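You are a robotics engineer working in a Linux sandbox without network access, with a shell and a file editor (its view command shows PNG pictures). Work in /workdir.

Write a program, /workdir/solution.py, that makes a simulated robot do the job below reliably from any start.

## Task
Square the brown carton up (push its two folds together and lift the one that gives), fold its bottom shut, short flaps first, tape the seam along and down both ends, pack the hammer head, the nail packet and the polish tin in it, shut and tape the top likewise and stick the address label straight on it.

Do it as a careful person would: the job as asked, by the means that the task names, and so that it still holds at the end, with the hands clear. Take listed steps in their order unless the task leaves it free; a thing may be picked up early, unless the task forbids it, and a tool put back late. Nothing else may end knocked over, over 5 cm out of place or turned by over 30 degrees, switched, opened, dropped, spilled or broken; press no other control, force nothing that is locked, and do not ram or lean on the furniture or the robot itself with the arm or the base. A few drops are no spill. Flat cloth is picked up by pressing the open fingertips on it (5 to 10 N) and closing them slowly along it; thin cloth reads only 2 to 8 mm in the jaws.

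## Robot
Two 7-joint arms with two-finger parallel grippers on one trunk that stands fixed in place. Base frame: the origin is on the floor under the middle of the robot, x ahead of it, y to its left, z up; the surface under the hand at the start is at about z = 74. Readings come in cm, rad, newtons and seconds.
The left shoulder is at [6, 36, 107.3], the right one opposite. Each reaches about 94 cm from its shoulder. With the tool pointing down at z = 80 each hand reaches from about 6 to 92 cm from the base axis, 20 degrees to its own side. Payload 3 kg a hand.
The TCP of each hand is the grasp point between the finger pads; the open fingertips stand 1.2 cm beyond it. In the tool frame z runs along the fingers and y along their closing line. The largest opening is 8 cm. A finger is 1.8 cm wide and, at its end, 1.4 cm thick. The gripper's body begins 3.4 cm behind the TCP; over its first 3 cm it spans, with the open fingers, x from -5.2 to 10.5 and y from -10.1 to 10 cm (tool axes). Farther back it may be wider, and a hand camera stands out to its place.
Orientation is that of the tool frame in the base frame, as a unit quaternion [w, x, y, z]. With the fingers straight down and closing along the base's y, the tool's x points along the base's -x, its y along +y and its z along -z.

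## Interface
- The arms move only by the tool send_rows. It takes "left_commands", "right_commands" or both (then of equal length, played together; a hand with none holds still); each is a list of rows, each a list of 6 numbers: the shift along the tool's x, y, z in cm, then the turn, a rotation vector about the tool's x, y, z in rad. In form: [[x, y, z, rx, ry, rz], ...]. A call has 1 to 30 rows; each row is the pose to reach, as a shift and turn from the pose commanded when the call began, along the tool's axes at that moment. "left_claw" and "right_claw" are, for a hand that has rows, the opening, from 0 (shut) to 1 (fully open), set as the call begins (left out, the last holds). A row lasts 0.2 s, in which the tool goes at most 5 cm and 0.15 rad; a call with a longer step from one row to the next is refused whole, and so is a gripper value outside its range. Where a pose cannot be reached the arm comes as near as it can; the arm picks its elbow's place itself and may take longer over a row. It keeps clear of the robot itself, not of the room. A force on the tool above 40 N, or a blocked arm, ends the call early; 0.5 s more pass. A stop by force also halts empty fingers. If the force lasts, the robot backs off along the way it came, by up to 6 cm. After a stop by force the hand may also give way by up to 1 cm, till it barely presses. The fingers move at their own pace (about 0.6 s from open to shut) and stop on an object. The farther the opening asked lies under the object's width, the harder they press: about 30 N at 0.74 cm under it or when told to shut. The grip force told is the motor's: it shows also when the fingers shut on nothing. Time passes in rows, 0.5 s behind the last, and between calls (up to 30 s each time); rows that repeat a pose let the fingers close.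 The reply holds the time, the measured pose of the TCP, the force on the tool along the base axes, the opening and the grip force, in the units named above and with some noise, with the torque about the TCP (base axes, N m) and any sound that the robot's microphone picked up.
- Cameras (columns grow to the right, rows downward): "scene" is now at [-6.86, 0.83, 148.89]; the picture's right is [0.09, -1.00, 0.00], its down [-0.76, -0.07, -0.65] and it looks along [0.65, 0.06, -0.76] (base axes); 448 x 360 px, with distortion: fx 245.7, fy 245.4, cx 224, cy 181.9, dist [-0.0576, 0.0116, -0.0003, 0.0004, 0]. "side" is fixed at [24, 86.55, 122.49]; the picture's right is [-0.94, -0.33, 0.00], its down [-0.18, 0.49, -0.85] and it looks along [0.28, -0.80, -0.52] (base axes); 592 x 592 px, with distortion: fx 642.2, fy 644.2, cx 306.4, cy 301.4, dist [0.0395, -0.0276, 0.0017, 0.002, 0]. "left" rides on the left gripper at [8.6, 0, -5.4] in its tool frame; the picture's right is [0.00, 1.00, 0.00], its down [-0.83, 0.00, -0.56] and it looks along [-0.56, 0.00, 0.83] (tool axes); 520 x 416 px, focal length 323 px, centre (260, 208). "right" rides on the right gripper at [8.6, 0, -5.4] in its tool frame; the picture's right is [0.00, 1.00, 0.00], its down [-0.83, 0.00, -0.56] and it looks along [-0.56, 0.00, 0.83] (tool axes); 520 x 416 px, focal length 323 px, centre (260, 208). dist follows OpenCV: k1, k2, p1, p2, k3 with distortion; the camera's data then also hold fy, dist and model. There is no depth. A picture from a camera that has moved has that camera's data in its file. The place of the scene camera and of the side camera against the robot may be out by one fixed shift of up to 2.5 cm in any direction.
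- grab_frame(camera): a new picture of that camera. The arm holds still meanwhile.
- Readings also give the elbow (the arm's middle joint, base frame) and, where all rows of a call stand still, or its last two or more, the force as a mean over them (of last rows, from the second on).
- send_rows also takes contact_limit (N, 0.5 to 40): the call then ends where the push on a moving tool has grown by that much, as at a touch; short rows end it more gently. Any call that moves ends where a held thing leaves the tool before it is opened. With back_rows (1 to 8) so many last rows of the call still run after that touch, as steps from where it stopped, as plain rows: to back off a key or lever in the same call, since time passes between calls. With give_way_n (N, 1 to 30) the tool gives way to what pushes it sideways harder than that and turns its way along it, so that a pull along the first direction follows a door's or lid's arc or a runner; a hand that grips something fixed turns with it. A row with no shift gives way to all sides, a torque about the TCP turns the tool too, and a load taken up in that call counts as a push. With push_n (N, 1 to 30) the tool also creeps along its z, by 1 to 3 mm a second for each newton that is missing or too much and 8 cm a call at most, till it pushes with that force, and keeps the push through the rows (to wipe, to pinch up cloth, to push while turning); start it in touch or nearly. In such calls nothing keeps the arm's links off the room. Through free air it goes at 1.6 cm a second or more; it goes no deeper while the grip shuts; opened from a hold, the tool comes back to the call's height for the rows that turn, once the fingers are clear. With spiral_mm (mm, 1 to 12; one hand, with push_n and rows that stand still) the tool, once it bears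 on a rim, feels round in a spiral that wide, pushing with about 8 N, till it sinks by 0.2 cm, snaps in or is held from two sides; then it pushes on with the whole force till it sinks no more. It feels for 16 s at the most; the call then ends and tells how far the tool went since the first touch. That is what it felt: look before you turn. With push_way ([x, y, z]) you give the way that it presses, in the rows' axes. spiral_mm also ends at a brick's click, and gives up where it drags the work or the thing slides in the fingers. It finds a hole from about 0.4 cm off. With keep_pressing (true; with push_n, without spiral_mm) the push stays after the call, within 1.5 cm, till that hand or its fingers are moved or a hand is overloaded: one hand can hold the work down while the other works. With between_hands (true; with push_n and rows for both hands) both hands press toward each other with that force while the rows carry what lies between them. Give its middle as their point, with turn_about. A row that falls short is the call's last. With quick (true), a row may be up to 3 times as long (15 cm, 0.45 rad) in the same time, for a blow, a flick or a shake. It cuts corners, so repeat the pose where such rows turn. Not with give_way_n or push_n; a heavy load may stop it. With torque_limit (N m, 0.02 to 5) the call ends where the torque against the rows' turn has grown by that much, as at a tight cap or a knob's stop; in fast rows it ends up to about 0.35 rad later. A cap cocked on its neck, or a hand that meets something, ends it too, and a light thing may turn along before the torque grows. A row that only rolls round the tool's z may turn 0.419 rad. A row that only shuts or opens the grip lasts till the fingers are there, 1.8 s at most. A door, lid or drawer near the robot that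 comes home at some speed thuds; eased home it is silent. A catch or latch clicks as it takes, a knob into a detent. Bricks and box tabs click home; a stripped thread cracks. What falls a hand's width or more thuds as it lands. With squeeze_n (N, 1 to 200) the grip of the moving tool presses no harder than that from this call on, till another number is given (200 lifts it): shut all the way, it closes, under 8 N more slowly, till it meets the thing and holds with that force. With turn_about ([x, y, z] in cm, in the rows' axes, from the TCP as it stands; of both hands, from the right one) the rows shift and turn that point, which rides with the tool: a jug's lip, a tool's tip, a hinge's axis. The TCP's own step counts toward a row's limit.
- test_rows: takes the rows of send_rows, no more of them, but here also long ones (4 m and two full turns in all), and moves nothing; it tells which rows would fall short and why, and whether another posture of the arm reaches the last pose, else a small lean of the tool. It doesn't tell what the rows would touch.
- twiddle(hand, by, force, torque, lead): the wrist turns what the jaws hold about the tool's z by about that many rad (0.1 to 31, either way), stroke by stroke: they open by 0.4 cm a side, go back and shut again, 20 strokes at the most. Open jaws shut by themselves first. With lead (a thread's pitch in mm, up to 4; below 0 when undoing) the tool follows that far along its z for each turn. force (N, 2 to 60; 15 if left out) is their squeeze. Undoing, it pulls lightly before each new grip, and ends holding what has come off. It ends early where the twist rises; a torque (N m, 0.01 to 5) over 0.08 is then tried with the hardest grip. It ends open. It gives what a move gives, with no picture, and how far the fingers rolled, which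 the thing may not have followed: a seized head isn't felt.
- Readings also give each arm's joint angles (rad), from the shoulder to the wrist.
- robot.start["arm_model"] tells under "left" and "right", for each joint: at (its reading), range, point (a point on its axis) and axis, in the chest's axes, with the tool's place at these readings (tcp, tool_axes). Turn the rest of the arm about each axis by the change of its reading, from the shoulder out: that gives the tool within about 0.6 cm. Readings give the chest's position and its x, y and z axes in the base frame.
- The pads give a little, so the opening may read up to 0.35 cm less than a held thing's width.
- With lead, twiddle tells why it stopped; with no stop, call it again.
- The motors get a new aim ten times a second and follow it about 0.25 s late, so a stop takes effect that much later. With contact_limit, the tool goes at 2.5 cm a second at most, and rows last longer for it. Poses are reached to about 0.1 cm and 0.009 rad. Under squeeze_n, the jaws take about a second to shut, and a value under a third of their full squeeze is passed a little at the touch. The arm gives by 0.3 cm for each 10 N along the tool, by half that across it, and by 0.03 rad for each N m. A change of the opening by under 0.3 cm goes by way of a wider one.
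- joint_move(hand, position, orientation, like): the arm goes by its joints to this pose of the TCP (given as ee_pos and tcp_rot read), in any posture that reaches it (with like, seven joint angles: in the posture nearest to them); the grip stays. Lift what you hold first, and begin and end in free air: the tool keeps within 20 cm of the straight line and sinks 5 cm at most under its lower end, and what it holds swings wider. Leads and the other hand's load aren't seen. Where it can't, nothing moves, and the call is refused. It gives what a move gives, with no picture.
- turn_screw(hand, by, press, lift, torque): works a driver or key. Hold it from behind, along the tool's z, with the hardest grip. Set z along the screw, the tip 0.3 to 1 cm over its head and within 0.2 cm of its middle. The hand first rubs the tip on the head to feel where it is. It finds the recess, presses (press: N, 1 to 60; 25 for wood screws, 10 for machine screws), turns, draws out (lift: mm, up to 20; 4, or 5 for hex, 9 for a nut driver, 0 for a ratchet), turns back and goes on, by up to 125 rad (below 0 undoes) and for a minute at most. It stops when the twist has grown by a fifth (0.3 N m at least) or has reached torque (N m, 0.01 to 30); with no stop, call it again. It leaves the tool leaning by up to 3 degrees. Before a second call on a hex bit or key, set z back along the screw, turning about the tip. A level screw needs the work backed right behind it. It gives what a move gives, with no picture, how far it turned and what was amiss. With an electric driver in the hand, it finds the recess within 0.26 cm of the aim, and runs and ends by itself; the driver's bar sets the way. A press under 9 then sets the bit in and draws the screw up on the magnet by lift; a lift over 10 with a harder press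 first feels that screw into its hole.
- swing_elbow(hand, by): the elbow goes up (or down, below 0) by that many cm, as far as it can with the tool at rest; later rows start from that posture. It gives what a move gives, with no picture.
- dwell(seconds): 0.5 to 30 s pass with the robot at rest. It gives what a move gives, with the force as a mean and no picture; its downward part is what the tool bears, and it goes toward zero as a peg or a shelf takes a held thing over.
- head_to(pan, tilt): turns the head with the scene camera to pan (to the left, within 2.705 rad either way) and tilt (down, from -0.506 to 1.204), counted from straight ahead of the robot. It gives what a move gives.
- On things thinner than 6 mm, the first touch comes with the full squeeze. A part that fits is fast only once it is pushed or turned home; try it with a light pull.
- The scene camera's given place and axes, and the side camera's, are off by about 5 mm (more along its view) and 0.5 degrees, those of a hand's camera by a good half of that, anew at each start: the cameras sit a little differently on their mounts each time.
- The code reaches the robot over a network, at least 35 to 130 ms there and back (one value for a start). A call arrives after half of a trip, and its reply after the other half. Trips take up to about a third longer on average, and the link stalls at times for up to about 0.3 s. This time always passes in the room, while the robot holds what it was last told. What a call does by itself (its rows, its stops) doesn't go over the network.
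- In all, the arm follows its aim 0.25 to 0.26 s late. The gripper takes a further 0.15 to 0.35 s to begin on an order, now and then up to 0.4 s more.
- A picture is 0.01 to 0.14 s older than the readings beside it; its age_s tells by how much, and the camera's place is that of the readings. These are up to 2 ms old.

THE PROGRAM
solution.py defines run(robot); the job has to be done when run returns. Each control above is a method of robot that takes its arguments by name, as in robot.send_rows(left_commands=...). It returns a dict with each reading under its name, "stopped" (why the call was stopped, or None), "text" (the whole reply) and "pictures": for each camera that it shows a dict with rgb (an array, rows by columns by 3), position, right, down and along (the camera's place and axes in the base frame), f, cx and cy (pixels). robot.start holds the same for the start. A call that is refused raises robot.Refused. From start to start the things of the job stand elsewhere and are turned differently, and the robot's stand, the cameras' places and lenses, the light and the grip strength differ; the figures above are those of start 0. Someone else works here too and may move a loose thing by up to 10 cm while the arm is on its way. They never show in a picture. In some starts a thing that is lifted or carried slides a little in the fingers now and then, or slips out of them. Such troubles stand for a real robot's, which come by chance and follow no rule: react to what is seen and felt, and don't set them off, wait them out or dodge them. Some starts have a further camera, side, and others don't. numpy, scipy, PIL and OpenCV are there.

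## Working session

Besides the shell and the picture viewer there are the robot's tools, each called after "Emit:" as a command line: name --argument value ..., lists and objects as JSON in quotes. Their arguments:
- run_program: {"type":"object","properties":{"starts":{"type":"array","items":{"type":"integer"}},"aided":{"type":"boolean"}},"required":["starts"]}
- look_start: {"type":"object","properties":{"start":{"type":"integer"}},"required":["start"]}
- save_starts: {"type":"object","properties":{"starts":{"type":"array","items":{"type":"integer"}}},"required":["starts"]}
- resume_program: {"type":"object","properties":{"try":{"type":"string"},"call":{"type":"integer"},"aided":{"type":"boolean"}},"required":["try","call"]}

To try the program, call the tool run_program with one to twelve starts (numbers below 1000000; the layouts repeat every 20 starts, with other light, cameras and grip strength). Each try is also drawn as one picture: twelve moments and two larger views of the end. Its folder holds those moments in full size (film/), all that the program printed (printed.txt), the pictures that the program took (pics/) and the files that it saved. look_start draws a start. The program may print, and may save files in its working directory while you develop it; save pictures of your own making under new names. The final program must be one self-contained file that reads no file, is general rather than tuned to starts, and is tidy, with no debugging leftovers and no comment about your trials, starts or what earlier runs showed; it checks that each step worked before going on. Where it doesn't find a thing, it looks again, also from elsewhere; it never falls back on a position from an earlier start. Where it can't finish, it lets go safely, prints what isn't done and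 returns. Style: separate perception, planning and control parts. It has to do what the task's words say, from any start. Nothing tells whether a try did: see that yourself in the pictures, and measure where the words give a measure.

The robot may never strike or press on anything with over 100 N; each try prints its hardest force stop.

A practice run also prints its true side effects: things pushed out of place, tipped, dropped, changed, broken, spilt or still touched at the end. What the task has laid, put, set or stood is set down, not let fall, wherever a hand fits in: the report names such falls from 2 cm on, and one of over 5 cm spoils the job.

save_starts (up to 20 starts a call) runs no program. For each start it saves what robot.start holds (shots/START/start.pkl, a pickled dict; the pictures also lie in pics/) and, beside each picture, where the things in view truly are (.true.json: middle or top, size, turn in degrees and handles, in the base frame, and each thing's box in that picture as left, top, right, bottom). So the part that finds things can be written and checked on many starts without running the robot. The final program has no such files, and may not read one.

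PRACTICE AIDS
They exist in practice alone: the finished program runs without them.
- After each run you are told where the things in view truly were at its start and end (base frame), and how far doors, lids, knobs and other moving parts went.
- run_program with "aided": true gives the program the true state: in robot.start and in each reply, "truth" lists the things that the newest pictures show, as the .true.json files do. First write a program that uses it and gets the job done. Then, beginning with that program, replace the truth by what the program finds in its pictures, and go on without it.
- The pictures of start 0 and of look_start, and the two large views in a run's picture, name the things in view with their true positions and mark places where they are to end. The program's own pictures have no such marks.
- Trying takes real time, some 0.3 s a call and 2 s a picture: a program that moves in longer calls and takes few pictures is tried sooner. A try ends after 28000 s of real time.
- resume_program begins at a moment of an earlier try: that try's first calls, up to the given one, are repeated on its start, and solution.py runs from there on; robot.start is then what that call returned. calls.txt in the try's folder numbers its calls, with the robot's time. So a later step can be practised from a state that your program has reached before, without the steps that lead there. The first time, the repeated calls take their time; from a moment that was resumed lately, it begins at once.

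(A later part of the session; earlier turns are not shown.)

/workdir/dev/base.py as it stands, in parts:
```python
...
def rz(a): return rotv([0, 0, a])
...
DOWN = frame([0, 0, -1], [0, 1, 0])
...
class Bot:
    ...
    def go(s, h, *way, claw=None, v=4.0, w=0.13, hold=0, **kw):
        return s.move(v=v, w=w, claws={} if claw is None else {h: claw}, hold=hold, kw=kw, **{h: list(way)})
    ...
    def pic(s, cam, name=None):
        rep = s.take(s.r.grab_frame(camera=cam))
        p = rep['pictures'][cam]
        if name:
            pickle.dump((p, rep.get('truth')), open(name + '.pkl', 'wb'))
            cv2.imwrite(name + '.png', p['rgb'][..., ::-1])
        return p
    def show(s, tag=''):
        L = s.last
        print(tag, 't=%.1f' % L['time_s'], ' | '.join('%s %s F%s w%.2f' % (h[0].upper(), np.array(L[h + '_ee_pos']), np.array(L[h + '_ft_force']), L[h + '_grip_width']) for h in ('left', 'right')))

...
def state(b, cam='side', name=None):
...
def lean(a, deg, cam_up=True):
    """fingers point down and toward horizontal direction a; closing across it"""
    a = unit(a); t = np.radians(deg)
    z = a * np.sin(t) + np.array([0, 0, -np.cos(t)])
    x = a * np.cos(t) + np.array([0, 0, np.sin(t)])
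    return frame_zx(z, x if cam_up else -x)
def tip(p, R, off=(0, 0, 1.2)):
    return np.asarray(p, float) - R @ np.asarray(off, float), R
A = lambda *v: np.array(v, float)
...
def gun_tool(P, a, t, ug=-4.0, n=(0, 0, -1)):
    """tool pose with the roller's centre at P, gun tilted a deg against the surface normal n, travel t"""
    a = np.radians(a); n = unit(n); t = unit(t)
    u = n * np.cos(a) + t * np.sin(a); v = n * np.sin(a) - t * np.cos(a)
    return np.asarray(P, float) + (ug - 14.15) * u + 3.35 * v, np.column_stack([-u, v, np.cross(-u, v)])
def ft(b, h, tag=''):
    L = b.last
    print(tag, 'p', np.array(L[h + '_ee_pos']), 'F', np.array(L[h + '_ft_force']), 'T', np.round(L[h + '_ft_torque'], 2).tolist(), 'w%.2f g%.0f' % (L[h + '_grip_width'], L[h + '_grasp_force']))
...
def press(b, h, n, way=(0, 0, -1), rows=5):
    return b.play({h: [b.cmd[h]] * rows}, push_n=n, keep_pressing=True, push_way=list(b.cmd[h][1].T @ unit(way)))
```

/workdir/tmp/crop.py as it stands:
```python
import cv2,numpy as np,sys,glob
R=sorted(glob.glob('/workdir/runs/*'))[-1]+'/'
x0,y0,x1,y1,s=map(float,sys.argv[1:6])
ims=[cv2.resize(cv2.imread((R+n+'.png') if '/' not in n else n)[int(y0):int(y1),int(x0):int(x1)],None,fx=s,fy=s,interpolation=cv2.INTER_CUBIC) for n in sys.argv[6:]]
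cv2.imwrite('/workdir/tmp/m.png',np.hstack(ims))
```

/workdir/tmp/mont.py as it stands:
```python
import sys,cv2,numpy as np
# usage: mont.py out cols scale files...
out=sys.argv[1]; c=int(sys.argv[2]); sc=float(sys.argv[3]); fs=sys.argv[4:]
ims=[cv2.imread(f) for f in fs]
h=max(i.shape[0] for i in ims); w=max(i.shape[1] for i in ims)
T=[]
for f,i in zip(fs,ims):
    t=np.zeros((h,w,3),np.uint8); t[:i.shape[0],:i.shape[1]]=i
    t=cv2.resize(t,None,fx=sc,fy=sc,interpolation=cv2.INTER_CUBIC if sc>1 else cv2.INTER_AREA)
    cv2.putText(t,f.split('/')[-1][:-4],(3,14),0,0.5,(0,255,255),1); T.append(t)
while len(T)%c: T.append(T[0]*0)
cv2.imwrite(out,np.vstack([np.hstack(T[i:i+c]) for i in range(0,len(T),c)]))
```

Emit:
resume_program --try "025_start0" --call 100 --aided true

```text
start 0: the program ran to its end; ended at 218 s after 11 calls; force stops 0; side effects: order carton back bottom is still touched; order carton front bottom is still touched; order gun is still touched; picture: runs/026_start0/film.png
truly, at the start (base frame, cm): brown carton middle [51.0, 19.0, 74.2], turned -90.0 degrees; hammer head middle [41.1, 45.2, 75.5], turned -103.0 degrees; brown carton inside top [47.0, 19.0, 81.3], turned -90.0 degrees; nail packet middle [50.7, 35.5, 75.4], turned -49.0 degrees; polish tin middle [45.3, -30.5, 75.6], turned -61.0 degrees; address label middle [61.3, 43.0, 81.5], turned -90.0 degrees; brown carton back top flap middle [59.1, 5.0, 75.1], turned to 0.0 degrees (shut 90.0, open 0.0); brown carton back wall middle [51.0, 5.0, 75.1], turned to 178.0 degrees (shut 90.0, open 0.0); red tape gun middle [57.4, -16.6, 76.9], turned 10.0 degrees; brown carton back bottom flap middle [42.9, 5.0, 75.1], turned to 0.0 degrees (shut 90.0, open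 0.0); brown carton front top flap middle [59.1, 19.0, 74.2], turned to 0.0 degrees (shut 90.0, open 0.0); brown carton left top flap middle [58.7, 22.0, 74.8], turned to 0.0 degrees (shut 90.0, open 0.0); brown carton left wall middle [51.0, 22.0, 74.8], turned to 2.0 degrees (shut 90.0, open 0.0); brown carton left bottom flap middle [43.3, 22.0, 74.8], turned to 0.0 degrees (shut 90.0, open 0.0); brown carton front bottom flap middle [42.9, 19.0, 74.2], turned to 0.0 degrees (shut 90.0, open 0.0); label feeder middle [65.1, 43.0, 77.7], turned -90.0 degrees
truly, at the end (base frame, cm): brown carton middle [51.8, 0.7, 85.6], turned 1.0 degrees; hammer head middle [41.1, 45.2, 75.5], turned -103.0 degrees; brown carton inside top [51.8, 7.9, 89.6], turned 1.0 degrees; nail packet middle [50.7, 35.7, 75.4], turned -48.0 degrees; polish tin middle [45.3, -30.5, 75.6], turned -61.0 degrees; address label middle [61.3, 43.0, 81.5], turned -90.0 degrees; brown carton left bottom flap middle [45.4, 7.7, 89.4], turned to 96.1 degrees (shut 90.0, open 0.0); brown carton front bottom flap middle [51.8, 4.2, 90.2], turned to 90.5 degrees (shut 90.0, open 0.0); brown carton back bottom flap middle [52.4, 11.5, 90.2], turned to 90.5 degrees (shut 90.0, open 0.0); red tape gun middle [67.3, 7.5, 102.2], turned 20.0 degrees; brown carton left wall middle [41.9, 7.8, 85.6], turned to 87.3 degrees (shut 90.0, open 0.0); brown carton back wall middle [52.3, 15.0, 85.6], turned to 92.7 degrees (shut 90.0, open 0.0); brown carton right bottom flap middle [58.7, 8.1, 89.5], turned to 94.8 degrees (shut 90.0, open 0.0); brown carton left top flap middle [41.9, 7.8, 77.9], turned to 0.0 degrees (shut 90.0, open 0.0); brown carton right wall middle [62.3, 8.0, 85.6], turned to 87.3 degrees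 (shut 90.0, open 0.0); brown carton back top flap middle [52.3, 15.0, 77.5], turned to 0.8 degrees (shut 90.0, open 0.0)
truly, parts that move: brown carton back top flap turns from 90 (shut) to 0 (open) degrees: 0 at the start, 0 to 1.5 on the way, 0.8 at the end; brown carton back wall turns from 90 (shut) to 0 (open) degrees: 178 at the start, 92.4 to 178 on the way, 92.7 at the end; brown carton back bottom flap turns from 90 (shut) to 0 (open) degrees: 0 at the start, 0 to 90.5 on the way, 90.5 at the end; brown carton front top flap turns from 90 (shut) to 0 (open) degrees: 0 at the start, -0.5 to 1.6 on the way, 0.8 at the end; brown carton left top flap turns from 90 (shut) to 0 (open) degrees: 0 at the start, 0 to 0 on the way, 0 at the end; brown carton left wall turns from 90 (shut) to 0 (open) degrees: 2 at the start, 2 to 87.6 on the way, 87.3 at the end; brown carton left bottom flap turns from 90 (shut) to 0 (open) degrees: 0 at the start, 0 to 96.1 on the way, 96.1 at the end; brown carton front bottom flap turns from 90 (shut) to 0 (open) degrees: 0 at the start, 0 to 90.5 on the way, 90.5 at the end
c0 p [ 76.5   7.8 103.3] F [ 4.3 -1.1 -4.4] T [-0.03, -0.73, -0.01] w2.21 g30
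   note: ['heard: rip']
c30 p [ 76.3   7.8 104. ] F [ 4.5 -0.6 -0.8] T [-0.04, -0.46, -0.02] w2.21 g30
c60 p [ 76.    7.8 104.3] F [ 6.2  0.3 -1.9] T [0.0, -0.65, -0.02] w2.21 g30
c90 p [ 75.8   7.7 104.5] F [ 8.8  0.3 -0.5] T [0.09, -0.88, -0.06] w2.22 g30
top p [ 71.2   7.7 107.3] F [15.1 -0.6 15.8] T [0.01, -0.87, -0.05] w2.47 g30
 t=212.4 L [47.5  7.8 91.8] F[-1.7  1.5 17. ] w4.73 | R [ 71.2   7.7 107.3] F[15.1 -0.6 15.8] w2.47
   note: ['heard: rip']
top p [ 68.    7.7 106.3] F [ 8.6 -0.9 -3.8] T [-0.01, -1.32, -0.11] w2.94 g29
 t=214.8 L [47.5  7.8 91.8] F[-2.2 -1.  17.4] w4.73 | R [ 68.    7.7 106.3] F[ 8.6 -0.9 -3.8] w2.94
   off by right 0.47 0.067 [ 64.9   7.5 106.4] [ 64.7   7.9 106.2] [11.9 -1.5 -3.3] []
top p [ 65.2   7.5 106.3] F [11.9 -1.5 -3.3] T [-0.29, -2.09, -0.09] w3.34 g30
 t=217.1 L [47.4  7.9 91.8] F[-4.8  1.5 17.6] w4.73 | R [ 65.2   7.5 106.3] F[11.9 -1.5 -3.3] w3.34
[a4] Bb=90 Bw=93 Fb=90 Ft=1 Lb=96 Lt=0 Rb=95 lw=87 rw=87 | carton [51.8, 0.7, 85.6] y1.0 t90 | inside [51.8, 7.9, 89.6] y1.0 tNone
```

```bash
cd /workdir/tmp; R=../runs/026_start0; python3 mont.py m.png 2 1.0 $R/a4.png $R/a5.png $R/a6.png $R/a7.png
```

```text
(no output)
```

View /workdir/tmp/m.png

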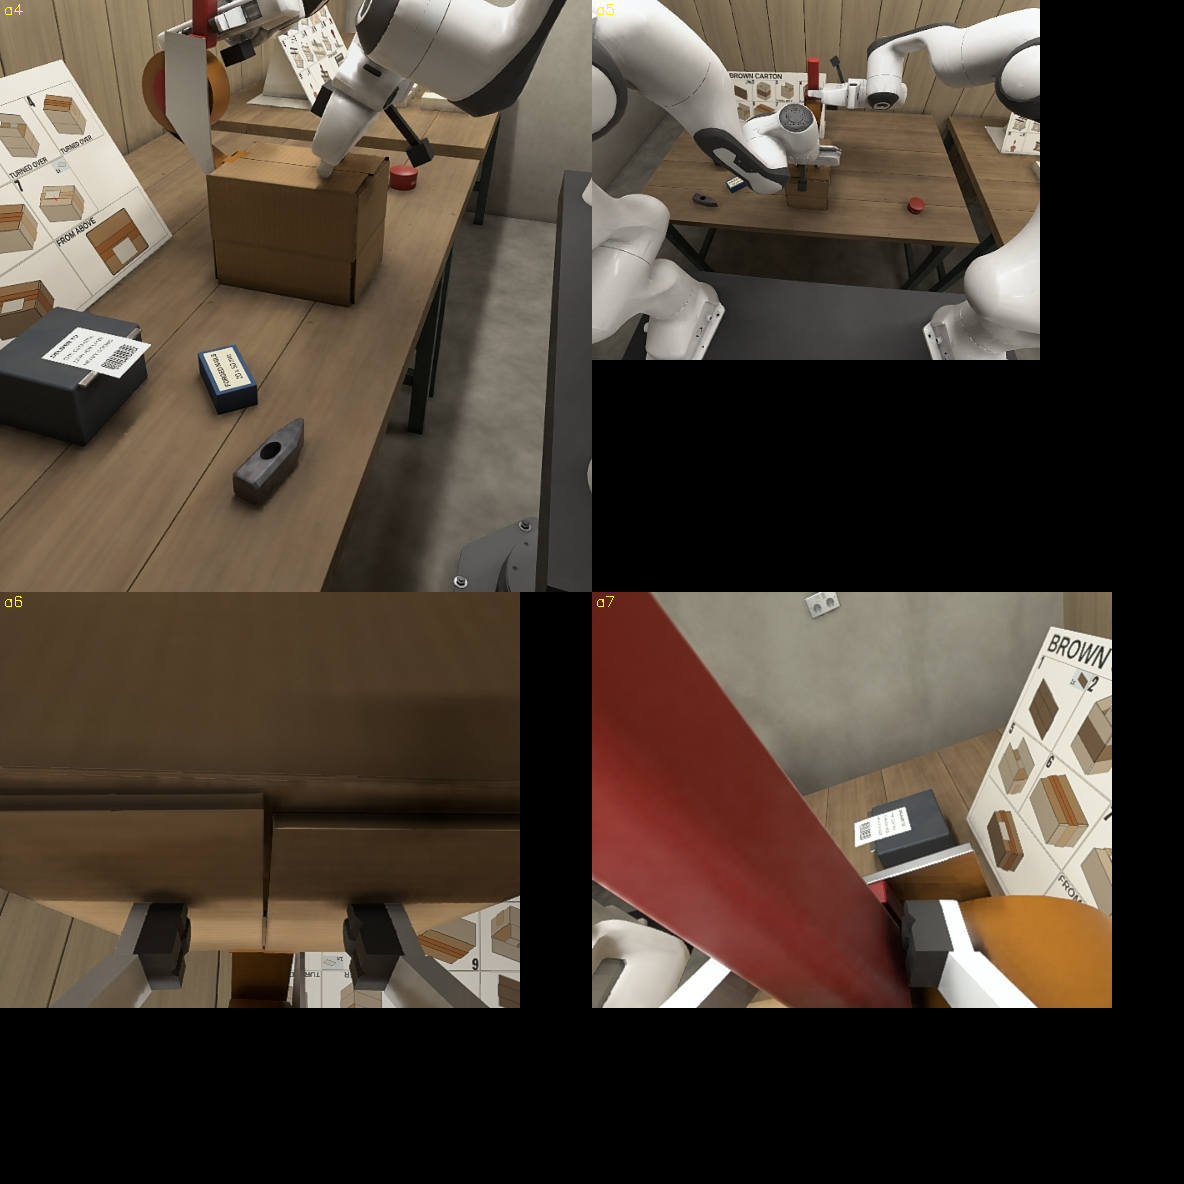

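```bash
cd /workdir; python3 tmp/crop.py 130 20 330 220 3 runs/025_start0/a3.png runs/025_start0/a4.png a4
```

```text
(no output)
```

View /workdir/tmp/m.png

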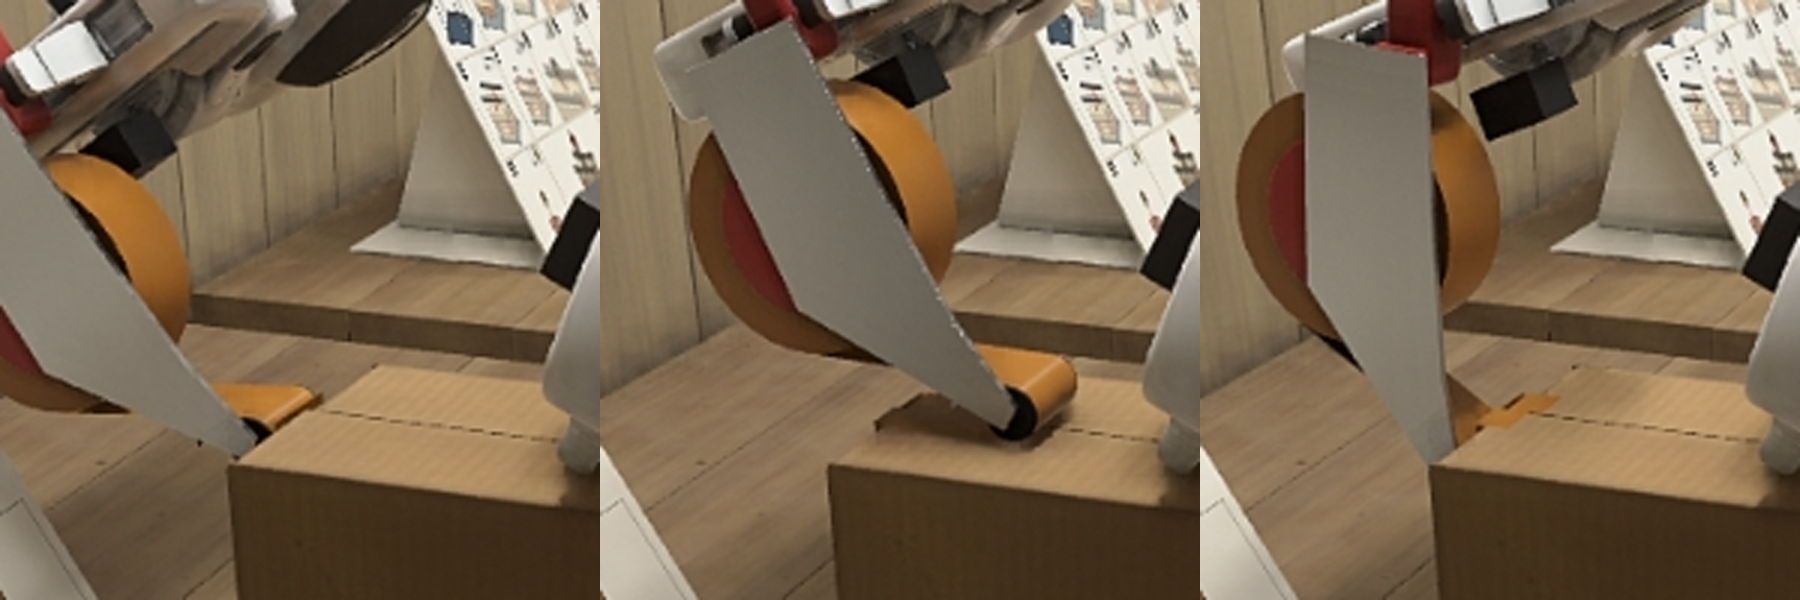

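```bash
cd /workdir
cat > dev/e18.py <<'E'
def run(robot):
    b = Bot(robot); C = A(52.0, 7.9, 0); Z = 90.35
    T = [-1, 0, 0]; xf = C[0] + 10.35; xn = C[0] - 10.35
    G = lambda x, z, th: gun_tool([x, C[1], z], th, T)
    b.cmd['right'] = G(xf + 0.9, 89.8, 35)
    b.go('right', *[G(xf + 0.9, 89.8, t) for t in (25, 15, 5, -5)], w=0.06, hold=2); ft(b, 'right', 'up')
    for a in (0, 30, 60, 90):
        r = np.radians(a); b.go('right', G(xf + (1 - 0.1 * np.cos(r)) * np.cos(r), Z + np.sin(r), -5), v=0.4, hold=2); ft(b, 'right', 'c%d' % a)
    dn = lambda: list(b.cmd['right'][1].T @ A(0, 0, -1))
    for x in (8, 5):
        b.go('right', G(C[0] + x, Z + 1, -5), v=0.5, hold=2); ft(b, 'right', 'top'); b.show()
    state(b, name='a1')
    RS = lean([0, -1, 0], 45, False); P = A(C[0], C[1] + 5.3, Z)
    b.go('left', (b.cmd['left'][0] + [-1, 0, 3], None), v=1); state(b, name='a2'); ft(b, 'right', 'alone')
    b.go('left', (b.cmd['left'][0] + [-2, 8, 2], None), tip(P + [-3, 4, 4], RS), tip(P + [0, 0, 2], RS, (0.9, 0, 1.2)), tip(P + [0, 0, 0.2], RS, (0.9, 0, 1.2)), v=2)
    press(b, 'left', 15); b.show('side'); state(b, name='a3')
    for x, th in ((0, -15), (-5, -25), (-9.5, -40)):
        b.go('right', G(C[0] + x, Z + 1, th), v=0.7, w=0.05, hold=2); ft(b, 'right', 'top'); b.show()
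    state(b, name='a4')
E
cat dev/base.py dev/e18.py > solution.py
```

```text
(no output)
```

Emit:
resume_program --try "025_start0" --call 100 --aided true

```text
start 0: the program ran to its end; ended at 237 s after 17 calls; force stops 0; side effects: order carton back bottom is still touched; order gun is still touched; picture: runs/027_start0/film.png
truly, at the start (base frame, cm): brown carton middle [51.0, 19.0, 74.2], turned -90.0 degrees; hammer head middle [41.1, 45.2, 75.5], turned -103.0 degrees; brown carton inside top [47.0, 19.0, 81.3], turned -90.0 degrees; nail packet middle [50.7, 35.5, 75.4], turned -49.0 degrees; polish tin middle [45.3, -30.5, 75.6], turned -61.0 degrees; address label middle [61.3, 43.0, 81.5], turned -90.0 degrees; brown carton back top flap middle [59.1, 5.0, 75.1], turned to 0.0 degrees (shut 90.0, open 0.0); brown carton back wall middle [51.0, 5.0, 75.1], turned to 178.0 degrees (shut 90.0, open 0.0); red tape gun middle [57.4, -16.6, 76.9], turned 10.0 degrees; brown carton back bottom flap middle [42.9, 5.0, 75.1], turned to 0.0 degrees (shut 90.0, open 0.0); brown carton front top flap middle [59.1, 19.0, 74.2], turned to 0.0 degrees (shut 90.0, open 0.0); brown carton left top flap middle [58.7, 22.0, 74.8], turned to 0.0 degrees (shut 90.0, open 0.0); brown carton left wall middle [51.0, 22.0, 74.8], turned to 2.0 degrees (shut 90.0, open 0.0); brown carton left bottom flap middle [43.3, 22.0, 74.8], turned to 0.0 degrees (shut 90.0, open 0.0); brown carton front bottom flap middle [42.9, 19.0, 74.2], turned to 0.0 degrees (shut 90.0, open 0.0); label feeder middle [65.1, 43.0, 77.7], turned -90.0 degrees
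truly, at the end (base frame, cm): hammer head middle [41.1, 45.2, 75.5], turned -103.0 degrees; brown carton inside top [51.9, 7.8, 89.6], turned 0.0 degrees; nail packet middle [50.7, 35.7, 75.4], turned -48.0 degrees; polish tin middle [45.3, -30.5, 75.6], turned -61.0 degrees; address label middle [61.3, 43.0, 81.5], turned -90.0 degrees; brown carton back bottom flap middle [52.5, 11.5, 90.2], turned to 90.5 degrees (shut 90.0, open 0.0); brown carton back wall middle [52.5, 15.0, 85.6], turned to 92.7 degrees (shut 90.0, open 0.0); red tape gun middle [37.3, 7.8, 105.6], turned 1.0 degrees; brown carton right bottom flap middle [58.8, 8.0, 89.5], turned to 94.7 degrees (shut 90.0, open 0.0); brown carton left bottom flap middle [45.6, 7.7, 89.4], turned to 96.1 degrees (shut 90.0, open 0.0); brown carton front bottom flap middle [51.9, 4.2, 90.2], turned to 90.5 degrees (shut 90.0, open 0.0); brown carton left wall middle [42.0, 7.8, 85.6], turned to 87.3 degrees (shut 90.0, open 0.0); brown carton right wall middle [62.4, 7.9, 85.6], turned to 87.3 degrees (shut 90.0, open 0.0); brown carton back top flap middle [52.5, 15.0, 77.5], turned to 1.0 degrees (shut 90.0, open 0.0); brown carton left top flap middle [42.0, 7.8, 77.9], turned to 0.0 degrees (shut 90.0, open 0.0); brown carton right top flap middle [62.4, 7.9, 77.9], turned to 0.0 degrees (shut 90.0, open 0.0)
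truly, parts that move: brown carton back top flap turns from 90 (shut) to 0 (open) degrees: 0 at the start, 0 to 1.1 on the way, 1 at the end; brown carton back wall turns from 90 (shut) to 0 (open) degrees: 178 at the start, 92.7 to 178 on the way, 92.7 at the end; brown carton back bottom flap turns from 90 (shut) to 0 (open) degrees: 0 at the start, 0 to 90.5 on the way, 90.5 at the end; brown carton front top flap turns from 90 (shut) to 0 (open) degrees: 0 at the start, 0 to 0 on the way, 0 at the end; brown carton left top flap turns from 90 (shut) to 0 (open) degrees: 0 at the start, 0 to 0 on the way, 0 at the end; brown carton left wall turns from 90 (shut) to 0 (open) degrees: 2 at the start, 2 to 87.3 on the way, 87.3 at the end; brown carton left bottom flap turns from 90 (shut) to 0 (open) degrees: 0 at the start, 0 to 96.1 on the way, 96.1 at the end; brown carton front bottom flap turns from 90 (shut) to 0 (open) degrees: 0 at the start, 0 to 90.5 on the way, 90.5 at the end
up p [ 65.    7.9 108.3] F [ 3.4  0.  -4.3] T [-0.04, -0.5, -0.07] w2.21 g30
c0 p [ 64.9   7.8 108.9] F [ 2.9 -0.1 -3. ] T [-0.06, -0.43, -0.04] w2.21 g29
c30 p [ 64.8   7.9 109.4] F [ 0.6 -0.6 -3.3] T [0.02, -0.15, -0.02] w2.19 g30
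c60 p [ 64.5   7.8 109.8] F [ 1.6  0.1 -0.7] T [-0.01, -0.17, 0.01] w2.19 g30
   note: ['heard: rip']
c90 p [ 64.1   7.9 110. ] F [ 3.2 -0.8  0.8] T [0.01, -0.25, -0.05] w2.19 g30
   note: ['heard: rip']
top p [ 61.6   8.  110. ] F [0.6 0.1 3. ] T [-0.08, 0.1, 0.02] w2.19 g30
 t=214.7 L [47.5  7.8 91.8] F[-1.1  0.4 18.3] w4.72 | R [ 61.6   8.  110. ] F[0.6 0.1 3. ] w2.19
   note: ['heard: rip']
top p [ 58.6   7.9 110. ] F [0.8 0.3 6.4] T [-0.07, 0.06, -0.02] w2.19 g30
 t=217.0 L [47.5  7.8 91.8] F[-2.9 -0.3 17.9] w4.72 | R [ 58.6   7.9 110. ] F[0.8 0.3 6.4] w2.19
[a1] Bb=90 Bt=1 Bw=93 Fb=90 Lb=96 Lt=0 Rb=95 lw=87 rw=87 | carton [51.9, 0.6, 85.6] y0.0 t90 | inside [51.9, 7.8, 89.6] y0.0 tNone
   note: ['heard: rip']
[a2] Bb=90 Bt=1 Bw=93 Fb=90 Lb=96 Lt=0 Rb=95 lw=87 rw=87 | carton [51.9, 0.6, 85.6] y0.0 t90 | inside [51.9, 7.8, 89.6] y0.0 tNone
alone p [ 58.7   8.  110. ] F [ 1.2 -0.6  5.8] T [-0.13, 0.09, 0.03] w2.19 g30
side t=225.5 L [52.  13.6 91.8] F[-3.5 -0.1 15.4] w4.76 | R [ 58.6   8.  110. ] F[-0.1  0.1  4.8] w2.19
[a3] Bb=90 Bt=1 Bw=93 Fb=90 Lb=96 Lt=0 Rb=95 lw=87 rw=87 | carton [51.9, 0.6, 85.6] y0.0 t90 | inside [51.9, 7.8, 89.6] y0.0 tNone
   note: ['heard: rip']
top p [ 50.4   7.9 110. ] F [1.2 0.2 5.1] T [-0.07, -0.2, 0.01] w2.19 g30
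 t=229.1 L [52.  13.5 91.8] F[-2.2 -0.7 16.7] w4.76 | R [ 50.4   7.9 110. ] F[1.2 0.2 5.1] w2.19
   note: ['heard: rip, rip']
top p [ 42.2   7.8 109.5] F [0.3 0.7 3.3] T [-0.05, -0.23, 0.03] w2.19 g30
 t=232.6 L [52.  13.6 91.8] F[ 0.4 -1.1 14.2] w4.76 | R [ 42.2   7.8 109.5] F[0.3 0.7 3.3] w2.19
   note: ['heard: rip, rip']
top p [ 33.3   7.8 107.6] F [ 0.6 -0.4 -0.2] T [-0.05, -0.25, 0.02] w2.19 g30
 t=236.4 L [52.  13.6 91.8] F[-0.4 -0.4 16.4] w4.76 | R [ 33.3   7.8 107.6] F[ 0.6 -0.4 -0.2] w2.19
[a4] Bb=90 Bt=1 Fb=90 Lb=96 Lt=0 Rb=95 Rt=0 lw=87 rw=87 | carton [51.9, 0.7, 85.6] y0.0 t90 | inside [51.9, 7.8, 89.6] y0.0 tNone
```

```bash
cd /workdir; python3 tmp/crop.py 130 20 430 320 1.5 a1 a2 a3 a4
```

```text
(no output)
```

View /workdir/tmp/m.png

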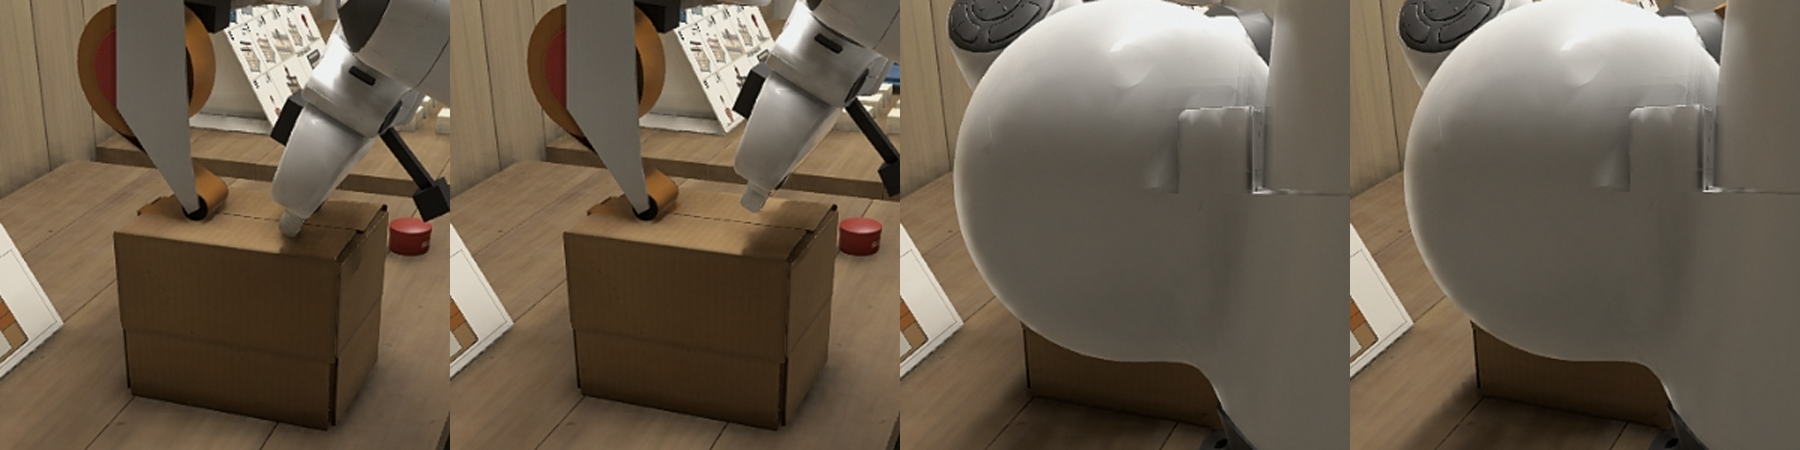

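```bash
cd /workdir; python3 tmp/crop.py 195 110 325 210 6 a2; cp tmp/m.png tmp/m2.png; ls runs/027_start0/film; cd tmp; python3 mont.py m.png 2 1.0 m2.png $(ls ../runs/027_start0/film/* | tail -1)
```

```text
00_202s.png
01_202s.png
02_213s.png
03_213s.png
04_213s.png
05_213s.png
06_226s.png
07_226s.png
08_226s.png
09_226s.png
10_237s.png
11_237s.png
```

View /workdir/runs/027_start0/film.png

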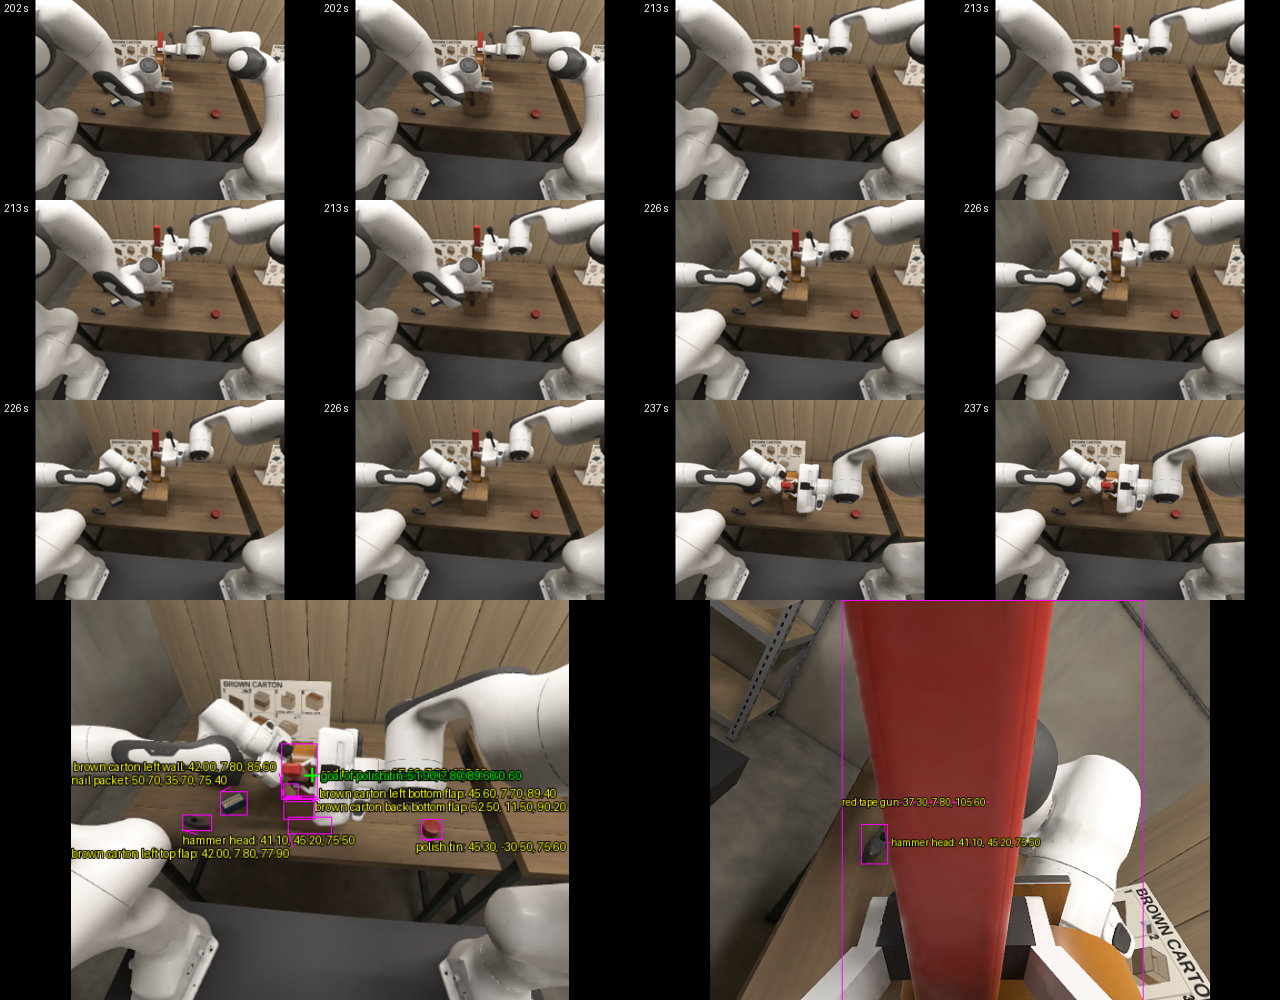

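View /workdir/tmp/m2.png

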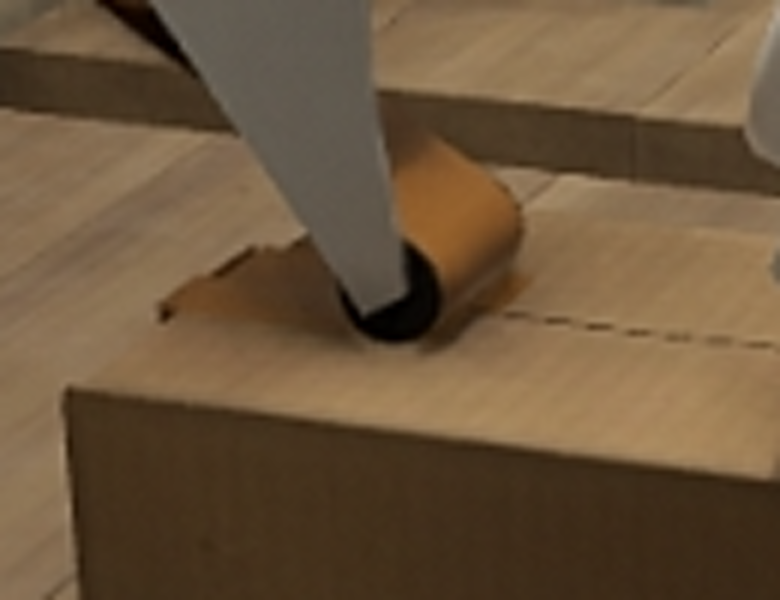

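```bash
cd /workdir; tail -3 runs/027_start0/calls.txt
cat > dev/e19.py <<'E'
def run(robot):
    b = Bot(robot); C = A(52.0, 7.9, 0); Z = 90.35
    T = [-1, 0, 0]; xf = C[0] + 10.35; xn = C[0] - 10.35
    G = lambda x, z, th: gun_tool([x, C[1], z], th, T)
    b.cmd['right'] = G(C[0] - 9.5, Z + 1, -40)
    for a, th in ((0, -45), (30, -55), (60, -65), (90, -70)):
        r = np.radians(a); b.go('right', G(xn - np.sin(r), Z + np.cos(r), th), v=0.4, w=0.05, hold=2); ft(b, 'right', 'c%d' % a)
    for z in (88.5, 86.5, 84.5):
        b.go('right', G(xn - 0.95, z, -70), v=0.5, hold=2); ft(b, 'right', z); b.show()
    for th in (-55, -45, -38, -30, -20):
        a = np.radians(th + 90); d = max(1.2, -1.05 * np.cos(a) + 2.55 * np.sin(a))
        b.go('right', G(xn - d + 0.3, 84.5, th), v=0.5, w=0.05, hold=2); ft(b, 'right', th)
    b.go('right', G(xn - d + 0.3, 83.5, th), v=0.3, w=0.05, hold=2); ft(b, 'right', 'down')
    b.go('right', G(xn - d - 2, 83.5, th), v=0.3, w=0.05, hold=2); ft(b, 'right', 'off')
    b.go('right', G(xn - d - 5, 83.5, th), v=0.5, w=0.05, hold=2); ft(b, 'right', 'off')
    b.pic('scene', 'a1')
    b.go('right', gun_tool([xn - 7, -10, 86], th, T), v=2, hold=2); ft(b, 'right', 'off')
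    b.go('left', (b.cmd['left'][0] + [0, 2, 4], None), ([50, 35, 112], DOWN))
    state(b, name='a2'); b.pic('scene', 'a3')
E
cat dev/base.py dev/e19.py > solution.py
```

```text
115 232.6 s send_rows
116 236.4 s send_rows
117 236.6 s grab_frame
```

Emit:
resume_program --try "027_start0" --call 117 --aided true

```text
start 0: the program ran to its end; ended at 278 s after 20 calls; force stops 0; side effects: order gun is still touched; picture: runs/028_start0/film.png
truly, at the start (base frame, cm): brown carton middle [51.0, 19.0, 74.2], turned -90.0 degrees; hammer head middle [41.1, 45.2, 75.5], turned -103.0 degrees; brown carton inside top [47.0, 19.0, 81.3], turned -90.0 degrees; nail packet middle [50.7, 35.5, 75.4], turned -49.0 degrees; polish tin middle [45.3, -30.5, 75.6], turned -61.0 degrees; address label middle [61.3, 43.0, 81.5], turned -90.0 degrees; brown carton back top flap middle [59.1, 5.0, 75.1], turned to 0.0 degrees (shut 90.0, open 0.0); brown carton back wall middle [51.0, 5.0, 75.1], turned to 178.0 degrees (shut 90.0, open 0.0); red tape gun middle [57.4, -16.6, 76.9], turned 10.0 degrees; brown carton back bottom flap middle [42.9, 5.0, 75.1], turned to 0.0 degrees (shut 90.0, open 0.0); brown carton front top flap middle [59.1, 19.0, 74.2], turned to 0.0 degrees (shut 90.0, open 0.0); brown carton left top flap middle [58.7, 22.0, 74.8], turned to 0.0 degrees (shut 90.0, open 0.0); brown carton left wall middle [51.0, 22.0, 74.8], turned to 2.0 degrees (shut 90.0, open 0.0); brown carton left bottom flap middle [43.3, 22.0, 74.8], turned to 0.0 degrees (shut 90.0, open 0.0); brown carton front bottom flap middle [42.9, 19.0, 74.2], turned to 0.0 degrees (shut 90.0, open 0.0); label feeder middle [65.1, 43.0, 77.7], turned -90.0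 degrees
truly, at the end (base frame, cm): brown carton middle [52.1, 0.8, 85.6], turned 1.0 degrees; hammer head middle [41.1, 45.2, 75.5], turned -103.0 degrees; brown carton inside top [52.0, 8.0, 89.6], turned 1.0 degrees; nail packet middle [50.7, 35.7, 75.4], turned -48.0 degrees; polish tin middle [45.3, -30.5, 75.6], turned -61.0 degrees; address label middle [61.3, 43.0, 81.5], turned -90.0 degrees; red tape gun middle [34.4, -10.1, 101.1], turned -4.0 degrees; brown carton left bottom flap middle [45.6, 7.8, 89.4], turned to 96.0 degrees (shut 90.0, open 0.0); brown carton left wall middle [42.1, 7.9, 85.6], turned to 87.4 degrees (shut 90.0, open 0.0); brown carton front bottom flap middle [52.0, 4.4, 90.2], turned to 90.5 degrees (shut 90.0, open 0.0); brown carton back bottom flap middle [52.5, 11.6, 90.2], turned to 90.5 degrees (shut 90.0, open 0.0); brown carton back wall middle [52.5, 15.2, 85.6], turned to 92.6 degrees (shut 90.0, open 0.0); brown carton left top flap middle [42.1, 7.9, 77.9], turned to 0.0 degrees (shut 90.0, open 0.0); brown carton right bottom flap middle [58.9, 8.2, 89.5], turned to 94.7 degrees (shut 90.0, open 0.0); label feeder middle [65.1, 43.0, 77.7], turned -90.0 degrees; brown carton right wall middle [62.5, 8.1, 85.6], turned to 87.4 degrees (shut 90.0, open 0.0)
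truly, parts that move: brown carton back top flap turns from 90 (shut) to 0 (open) degrees: 0 at the start, 0 to 1.5 on the way, 1.5 at the end; brown carton back wall turns from 90 (shut) to 0 (open) degrees: 178 at the start, 92.6 to 178 on the way, 92.6 at the end; brown carton back bottom flap turns from 90 (shut) to 0 (open) degrees: 0 at the start, 0 to 90.5 on the way, 90.5 at the end; brown carton front top flap turns from 90 (shut) to 0 (open) degrees: 0 at the start, 0 to 0 on the way, 0 at the end; brown carton left top flap turns from 90 (shut) to 0 (open) degrees: 0 at the start, 0 to 0 on the way, 0 at the end; brown carton left wall turns from 90 (shut) to 0 (open) degrees: 2 at the start, 2 to 87.4 on the way, 87.4 at the end; brown carton left bottom flap turns from 90 (shut) to 0 (open) degrees: 0 at the start, 0 to 96.1 on the way, 96 at the end; brown carton front bottom flap turns from 90 (shut) to 0 (open) degrees: 0 at the start, 0 to 90.5 on the way, 90.5 at the end
c0 p [ 31.1   7.9 106.7] F [-1.3  0.8 -2.4] T [0.01, 0.25, 0.0] w2.19 g30
c30 p [ 28.1   7.9 104.5] F [ 0.1 -0.4 -4.4] T [-0.04, 0.26, 0.0] w2.19 g30
c60 p [ 25.6   7.9 101.7] F [ 0.6 -0.7 -4.6] T [0.0, 0.24, -0.02] w2.19 g30
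c90 p [24.6  7.9 99.8] F [ 0.4  0.3 -4.4] T [0.01, 0.29, -0.01] w2.19 g30
   note: ['heard: rip']
88.5 p [24.7  8.  98. ] F [-2.9  0.3 -4.1] T [0.04, 0.53, -0.04] w2.19 g30
 t=248.8 L [52.  13.6 91.8] F[ 0.3  0.6 15.5] w4.74 | R [24.7  8.  98. ] F[-2.9  0.3 -4.1] w2.19
86.5 p [24.6  7.9 96. ] F [-2.1 -0.4 -3.5] T [0.01, 0.49, 0.0] w2.19 g30
 t=250.7 L [52.  13.6 91.8] F[ 0.4 -0.9 15.9] w4.74 | R [24.6  7.9 96. ] F[-2.1 -0.4 -3.5] w2.19
84.5 p [24.6  7.9 94. ] F [-2.5 -0.2 -3.7] T [0.02, 0.48, -0.03] w2.19 g30
 t=252.5 L [52.  13.6 91.8] F[-0.8 -0.4 15.6] w4.74 | R [24.6  7.9 94. ] F[-2.5 -0.2 -3.7] w2.19
-55 p [27.6  8.  97.7] F [-2.2  0.4 -4.2] T [0.02, 0.52, -0.06] w2.19 g30
-45 p [30.1  8.  99.8] F [-2.2  0.8 -4.4] T [0.04, 0.59, -0.04] w2.19 g30
   note: ['heard: snap']
-38 p [ 31.9   7.9 101. ] F [-3.5  0.  -4.5] T [0.04, 0.63, -0.05] w2.19 g30
-30 p [ 33.7   8.  102.1] F [-9.   1.1  2.9] T [-0.05, 0.79, -0.2] w2.18 g30
-20 p [ 36.4   8.2 103.3] F [-12.6   0.3  12. ] T [-0.02, 0.79, -0.08] w2.31 g30
down p [ 36.1   8.3 102.5] F [-18.6   1.5  21.9] T [-0.01, 0.72, -0.05] w2.42 g30
off p [ 34.5   7.9 101.8] F [ 0.   0.6 -4.4] T [0.02, 0.18, -0.05] w2.21 g30
off p [ 31.4   7.9 101.8] F [ 0.1 -0.3 -4.3] T [0.05, 0.16, -0.02] w2.21 g30
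off p [ 31.4 -10.  104.2] F [-0.4 -0.4 -4.4] T [0.04, 0.17, 0.04] w2.20 g30
[a2] Bb=90 Bt=2 Fb=90 Lb=96 Lt=0 Rb=95 Rt=0 lw=87 rw=87 | inside [52.0, 8.0, 89.6] y1.0 tNone
```

```bash
cd /workdir; python3 tmp/crop.py 180 90 480 340 3 a2; cp tmp/m.png tmp/m2.png;  python3 tmp/crop.py 160 120 320 250 5 a3; cd tmp; python3 mont.py m3.png 2 1 m2.png m.png
```

```text
(no output)
```

View /workdir/tmp/m3.png

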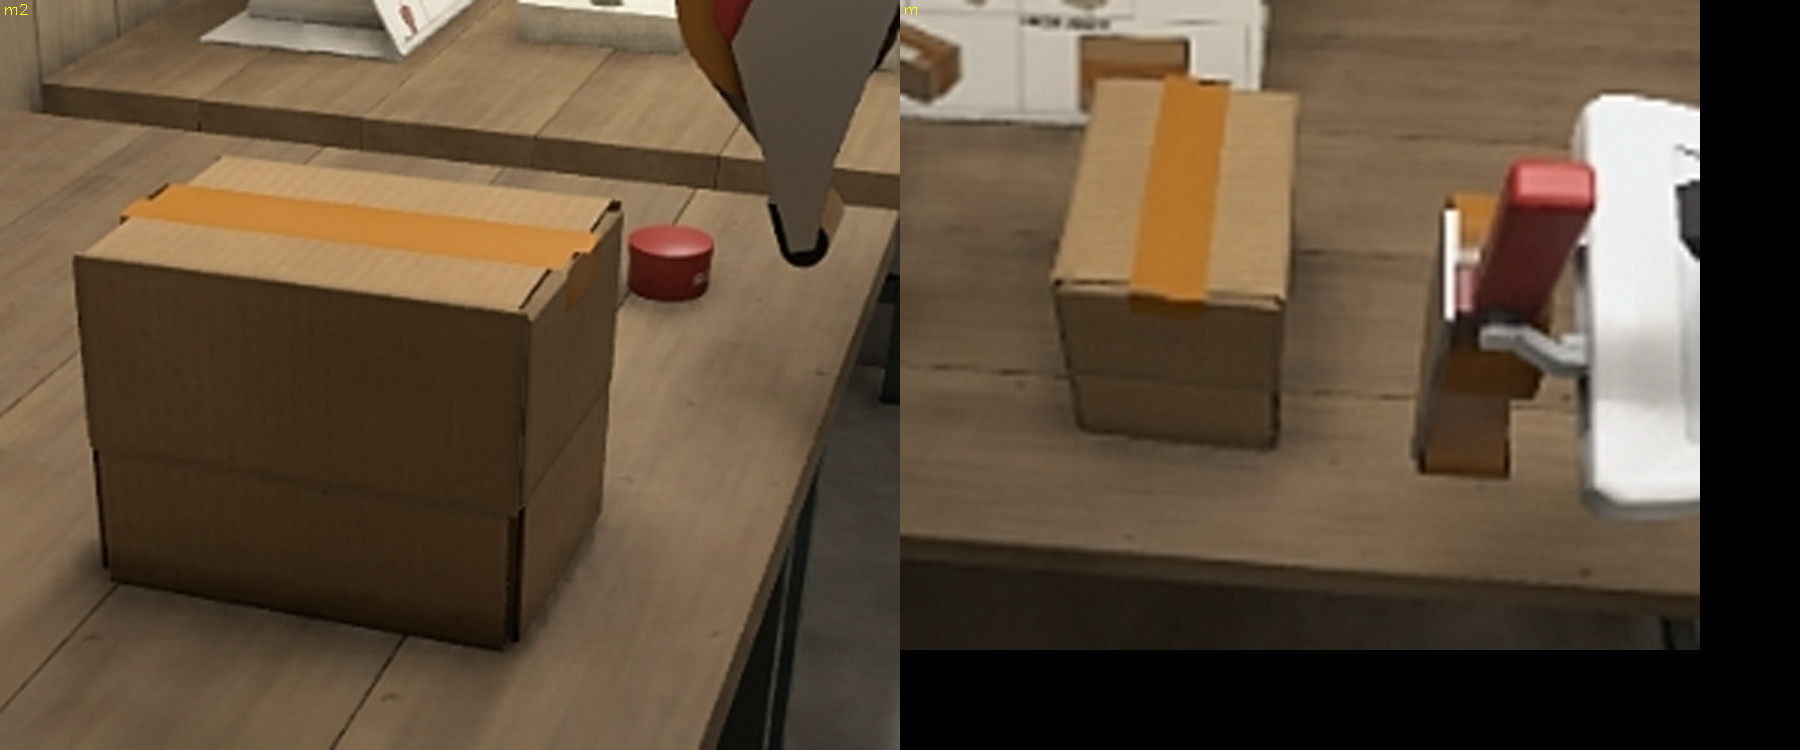

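```bash
cd /workdir
cat > dev/e20.py <<'E'
def run(robot):
    b = Bot(robot); C = A(52.0, 7.9, 0); Z = 90.35
    T = [-1, 0, 0]; xf = C[0] + 10.35; xn = C[0] - 10.35
    G = lambda x, z, th: gun_tool([x, C[1], z], th, T)
    b.cmd['right'] = G(C[0] - 9.5, Z + 1, -40)
    for a, th in ((0, -45), (30, -55), (60, -68), (90, -80)):
        r = np.radians(a); b.go('right', G(xn + 0.2 - 0.95 * np.sin(r), Z - 0.1 + 0.95 * np.cos(r), th), v=0.4, w=0.05, hold=2); ft(b, 'right', 'c%d' % a)
    for z in (88.5, 86.5, 84.5):
        b.go('right', G(xn - 0.75, z, -80), v=0.5, hold=2); ft(b, 'right', z); b.show()
    for th in (-55, -45, -41, -38, -35):
        a = np.radians(th + 90); d = max(1.2, -1.05 * np.cos(a) + 2.55 * np.sin(a))
        b.go('right', G(xn - d + 0.4, 84.5, th), v=0.5, w=0.05, hold=2); ft(b, 'right', th)
        if 'snap' in b.last['text']: break
    b.go('right', G(xn - d - 5, 84.5, th), v=0.5, w=0.05, hold=2); ft(b, 'right', 'off')
    b.go('right', gun_tool([xn - 7, -10, 86], th, T), v=2, hold=2); ft(b, 'right', 'off')
    b.go('left', (b.cmd['left'][0] + [0, 2, 4], None), ([50, 35, 112], DOWN))
    state(b, name='a2'); b.pic('scene', 'a3')
    b.go('left', ([35, 8, 95], DOWN)); b.pic('left', 'a4')
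    b.go('left', ([35, 25, 110], DOWN), ([55, 25, 110], rz(-np.pi / 2) @ DOWN), ([69, 8, 100], rz(-np.pi * 0.9) @ DOWN)); b.pic('left', 'a5')
E
cat dev/base.py dev/e20.py > solution.py
```

```text
(no output)
```

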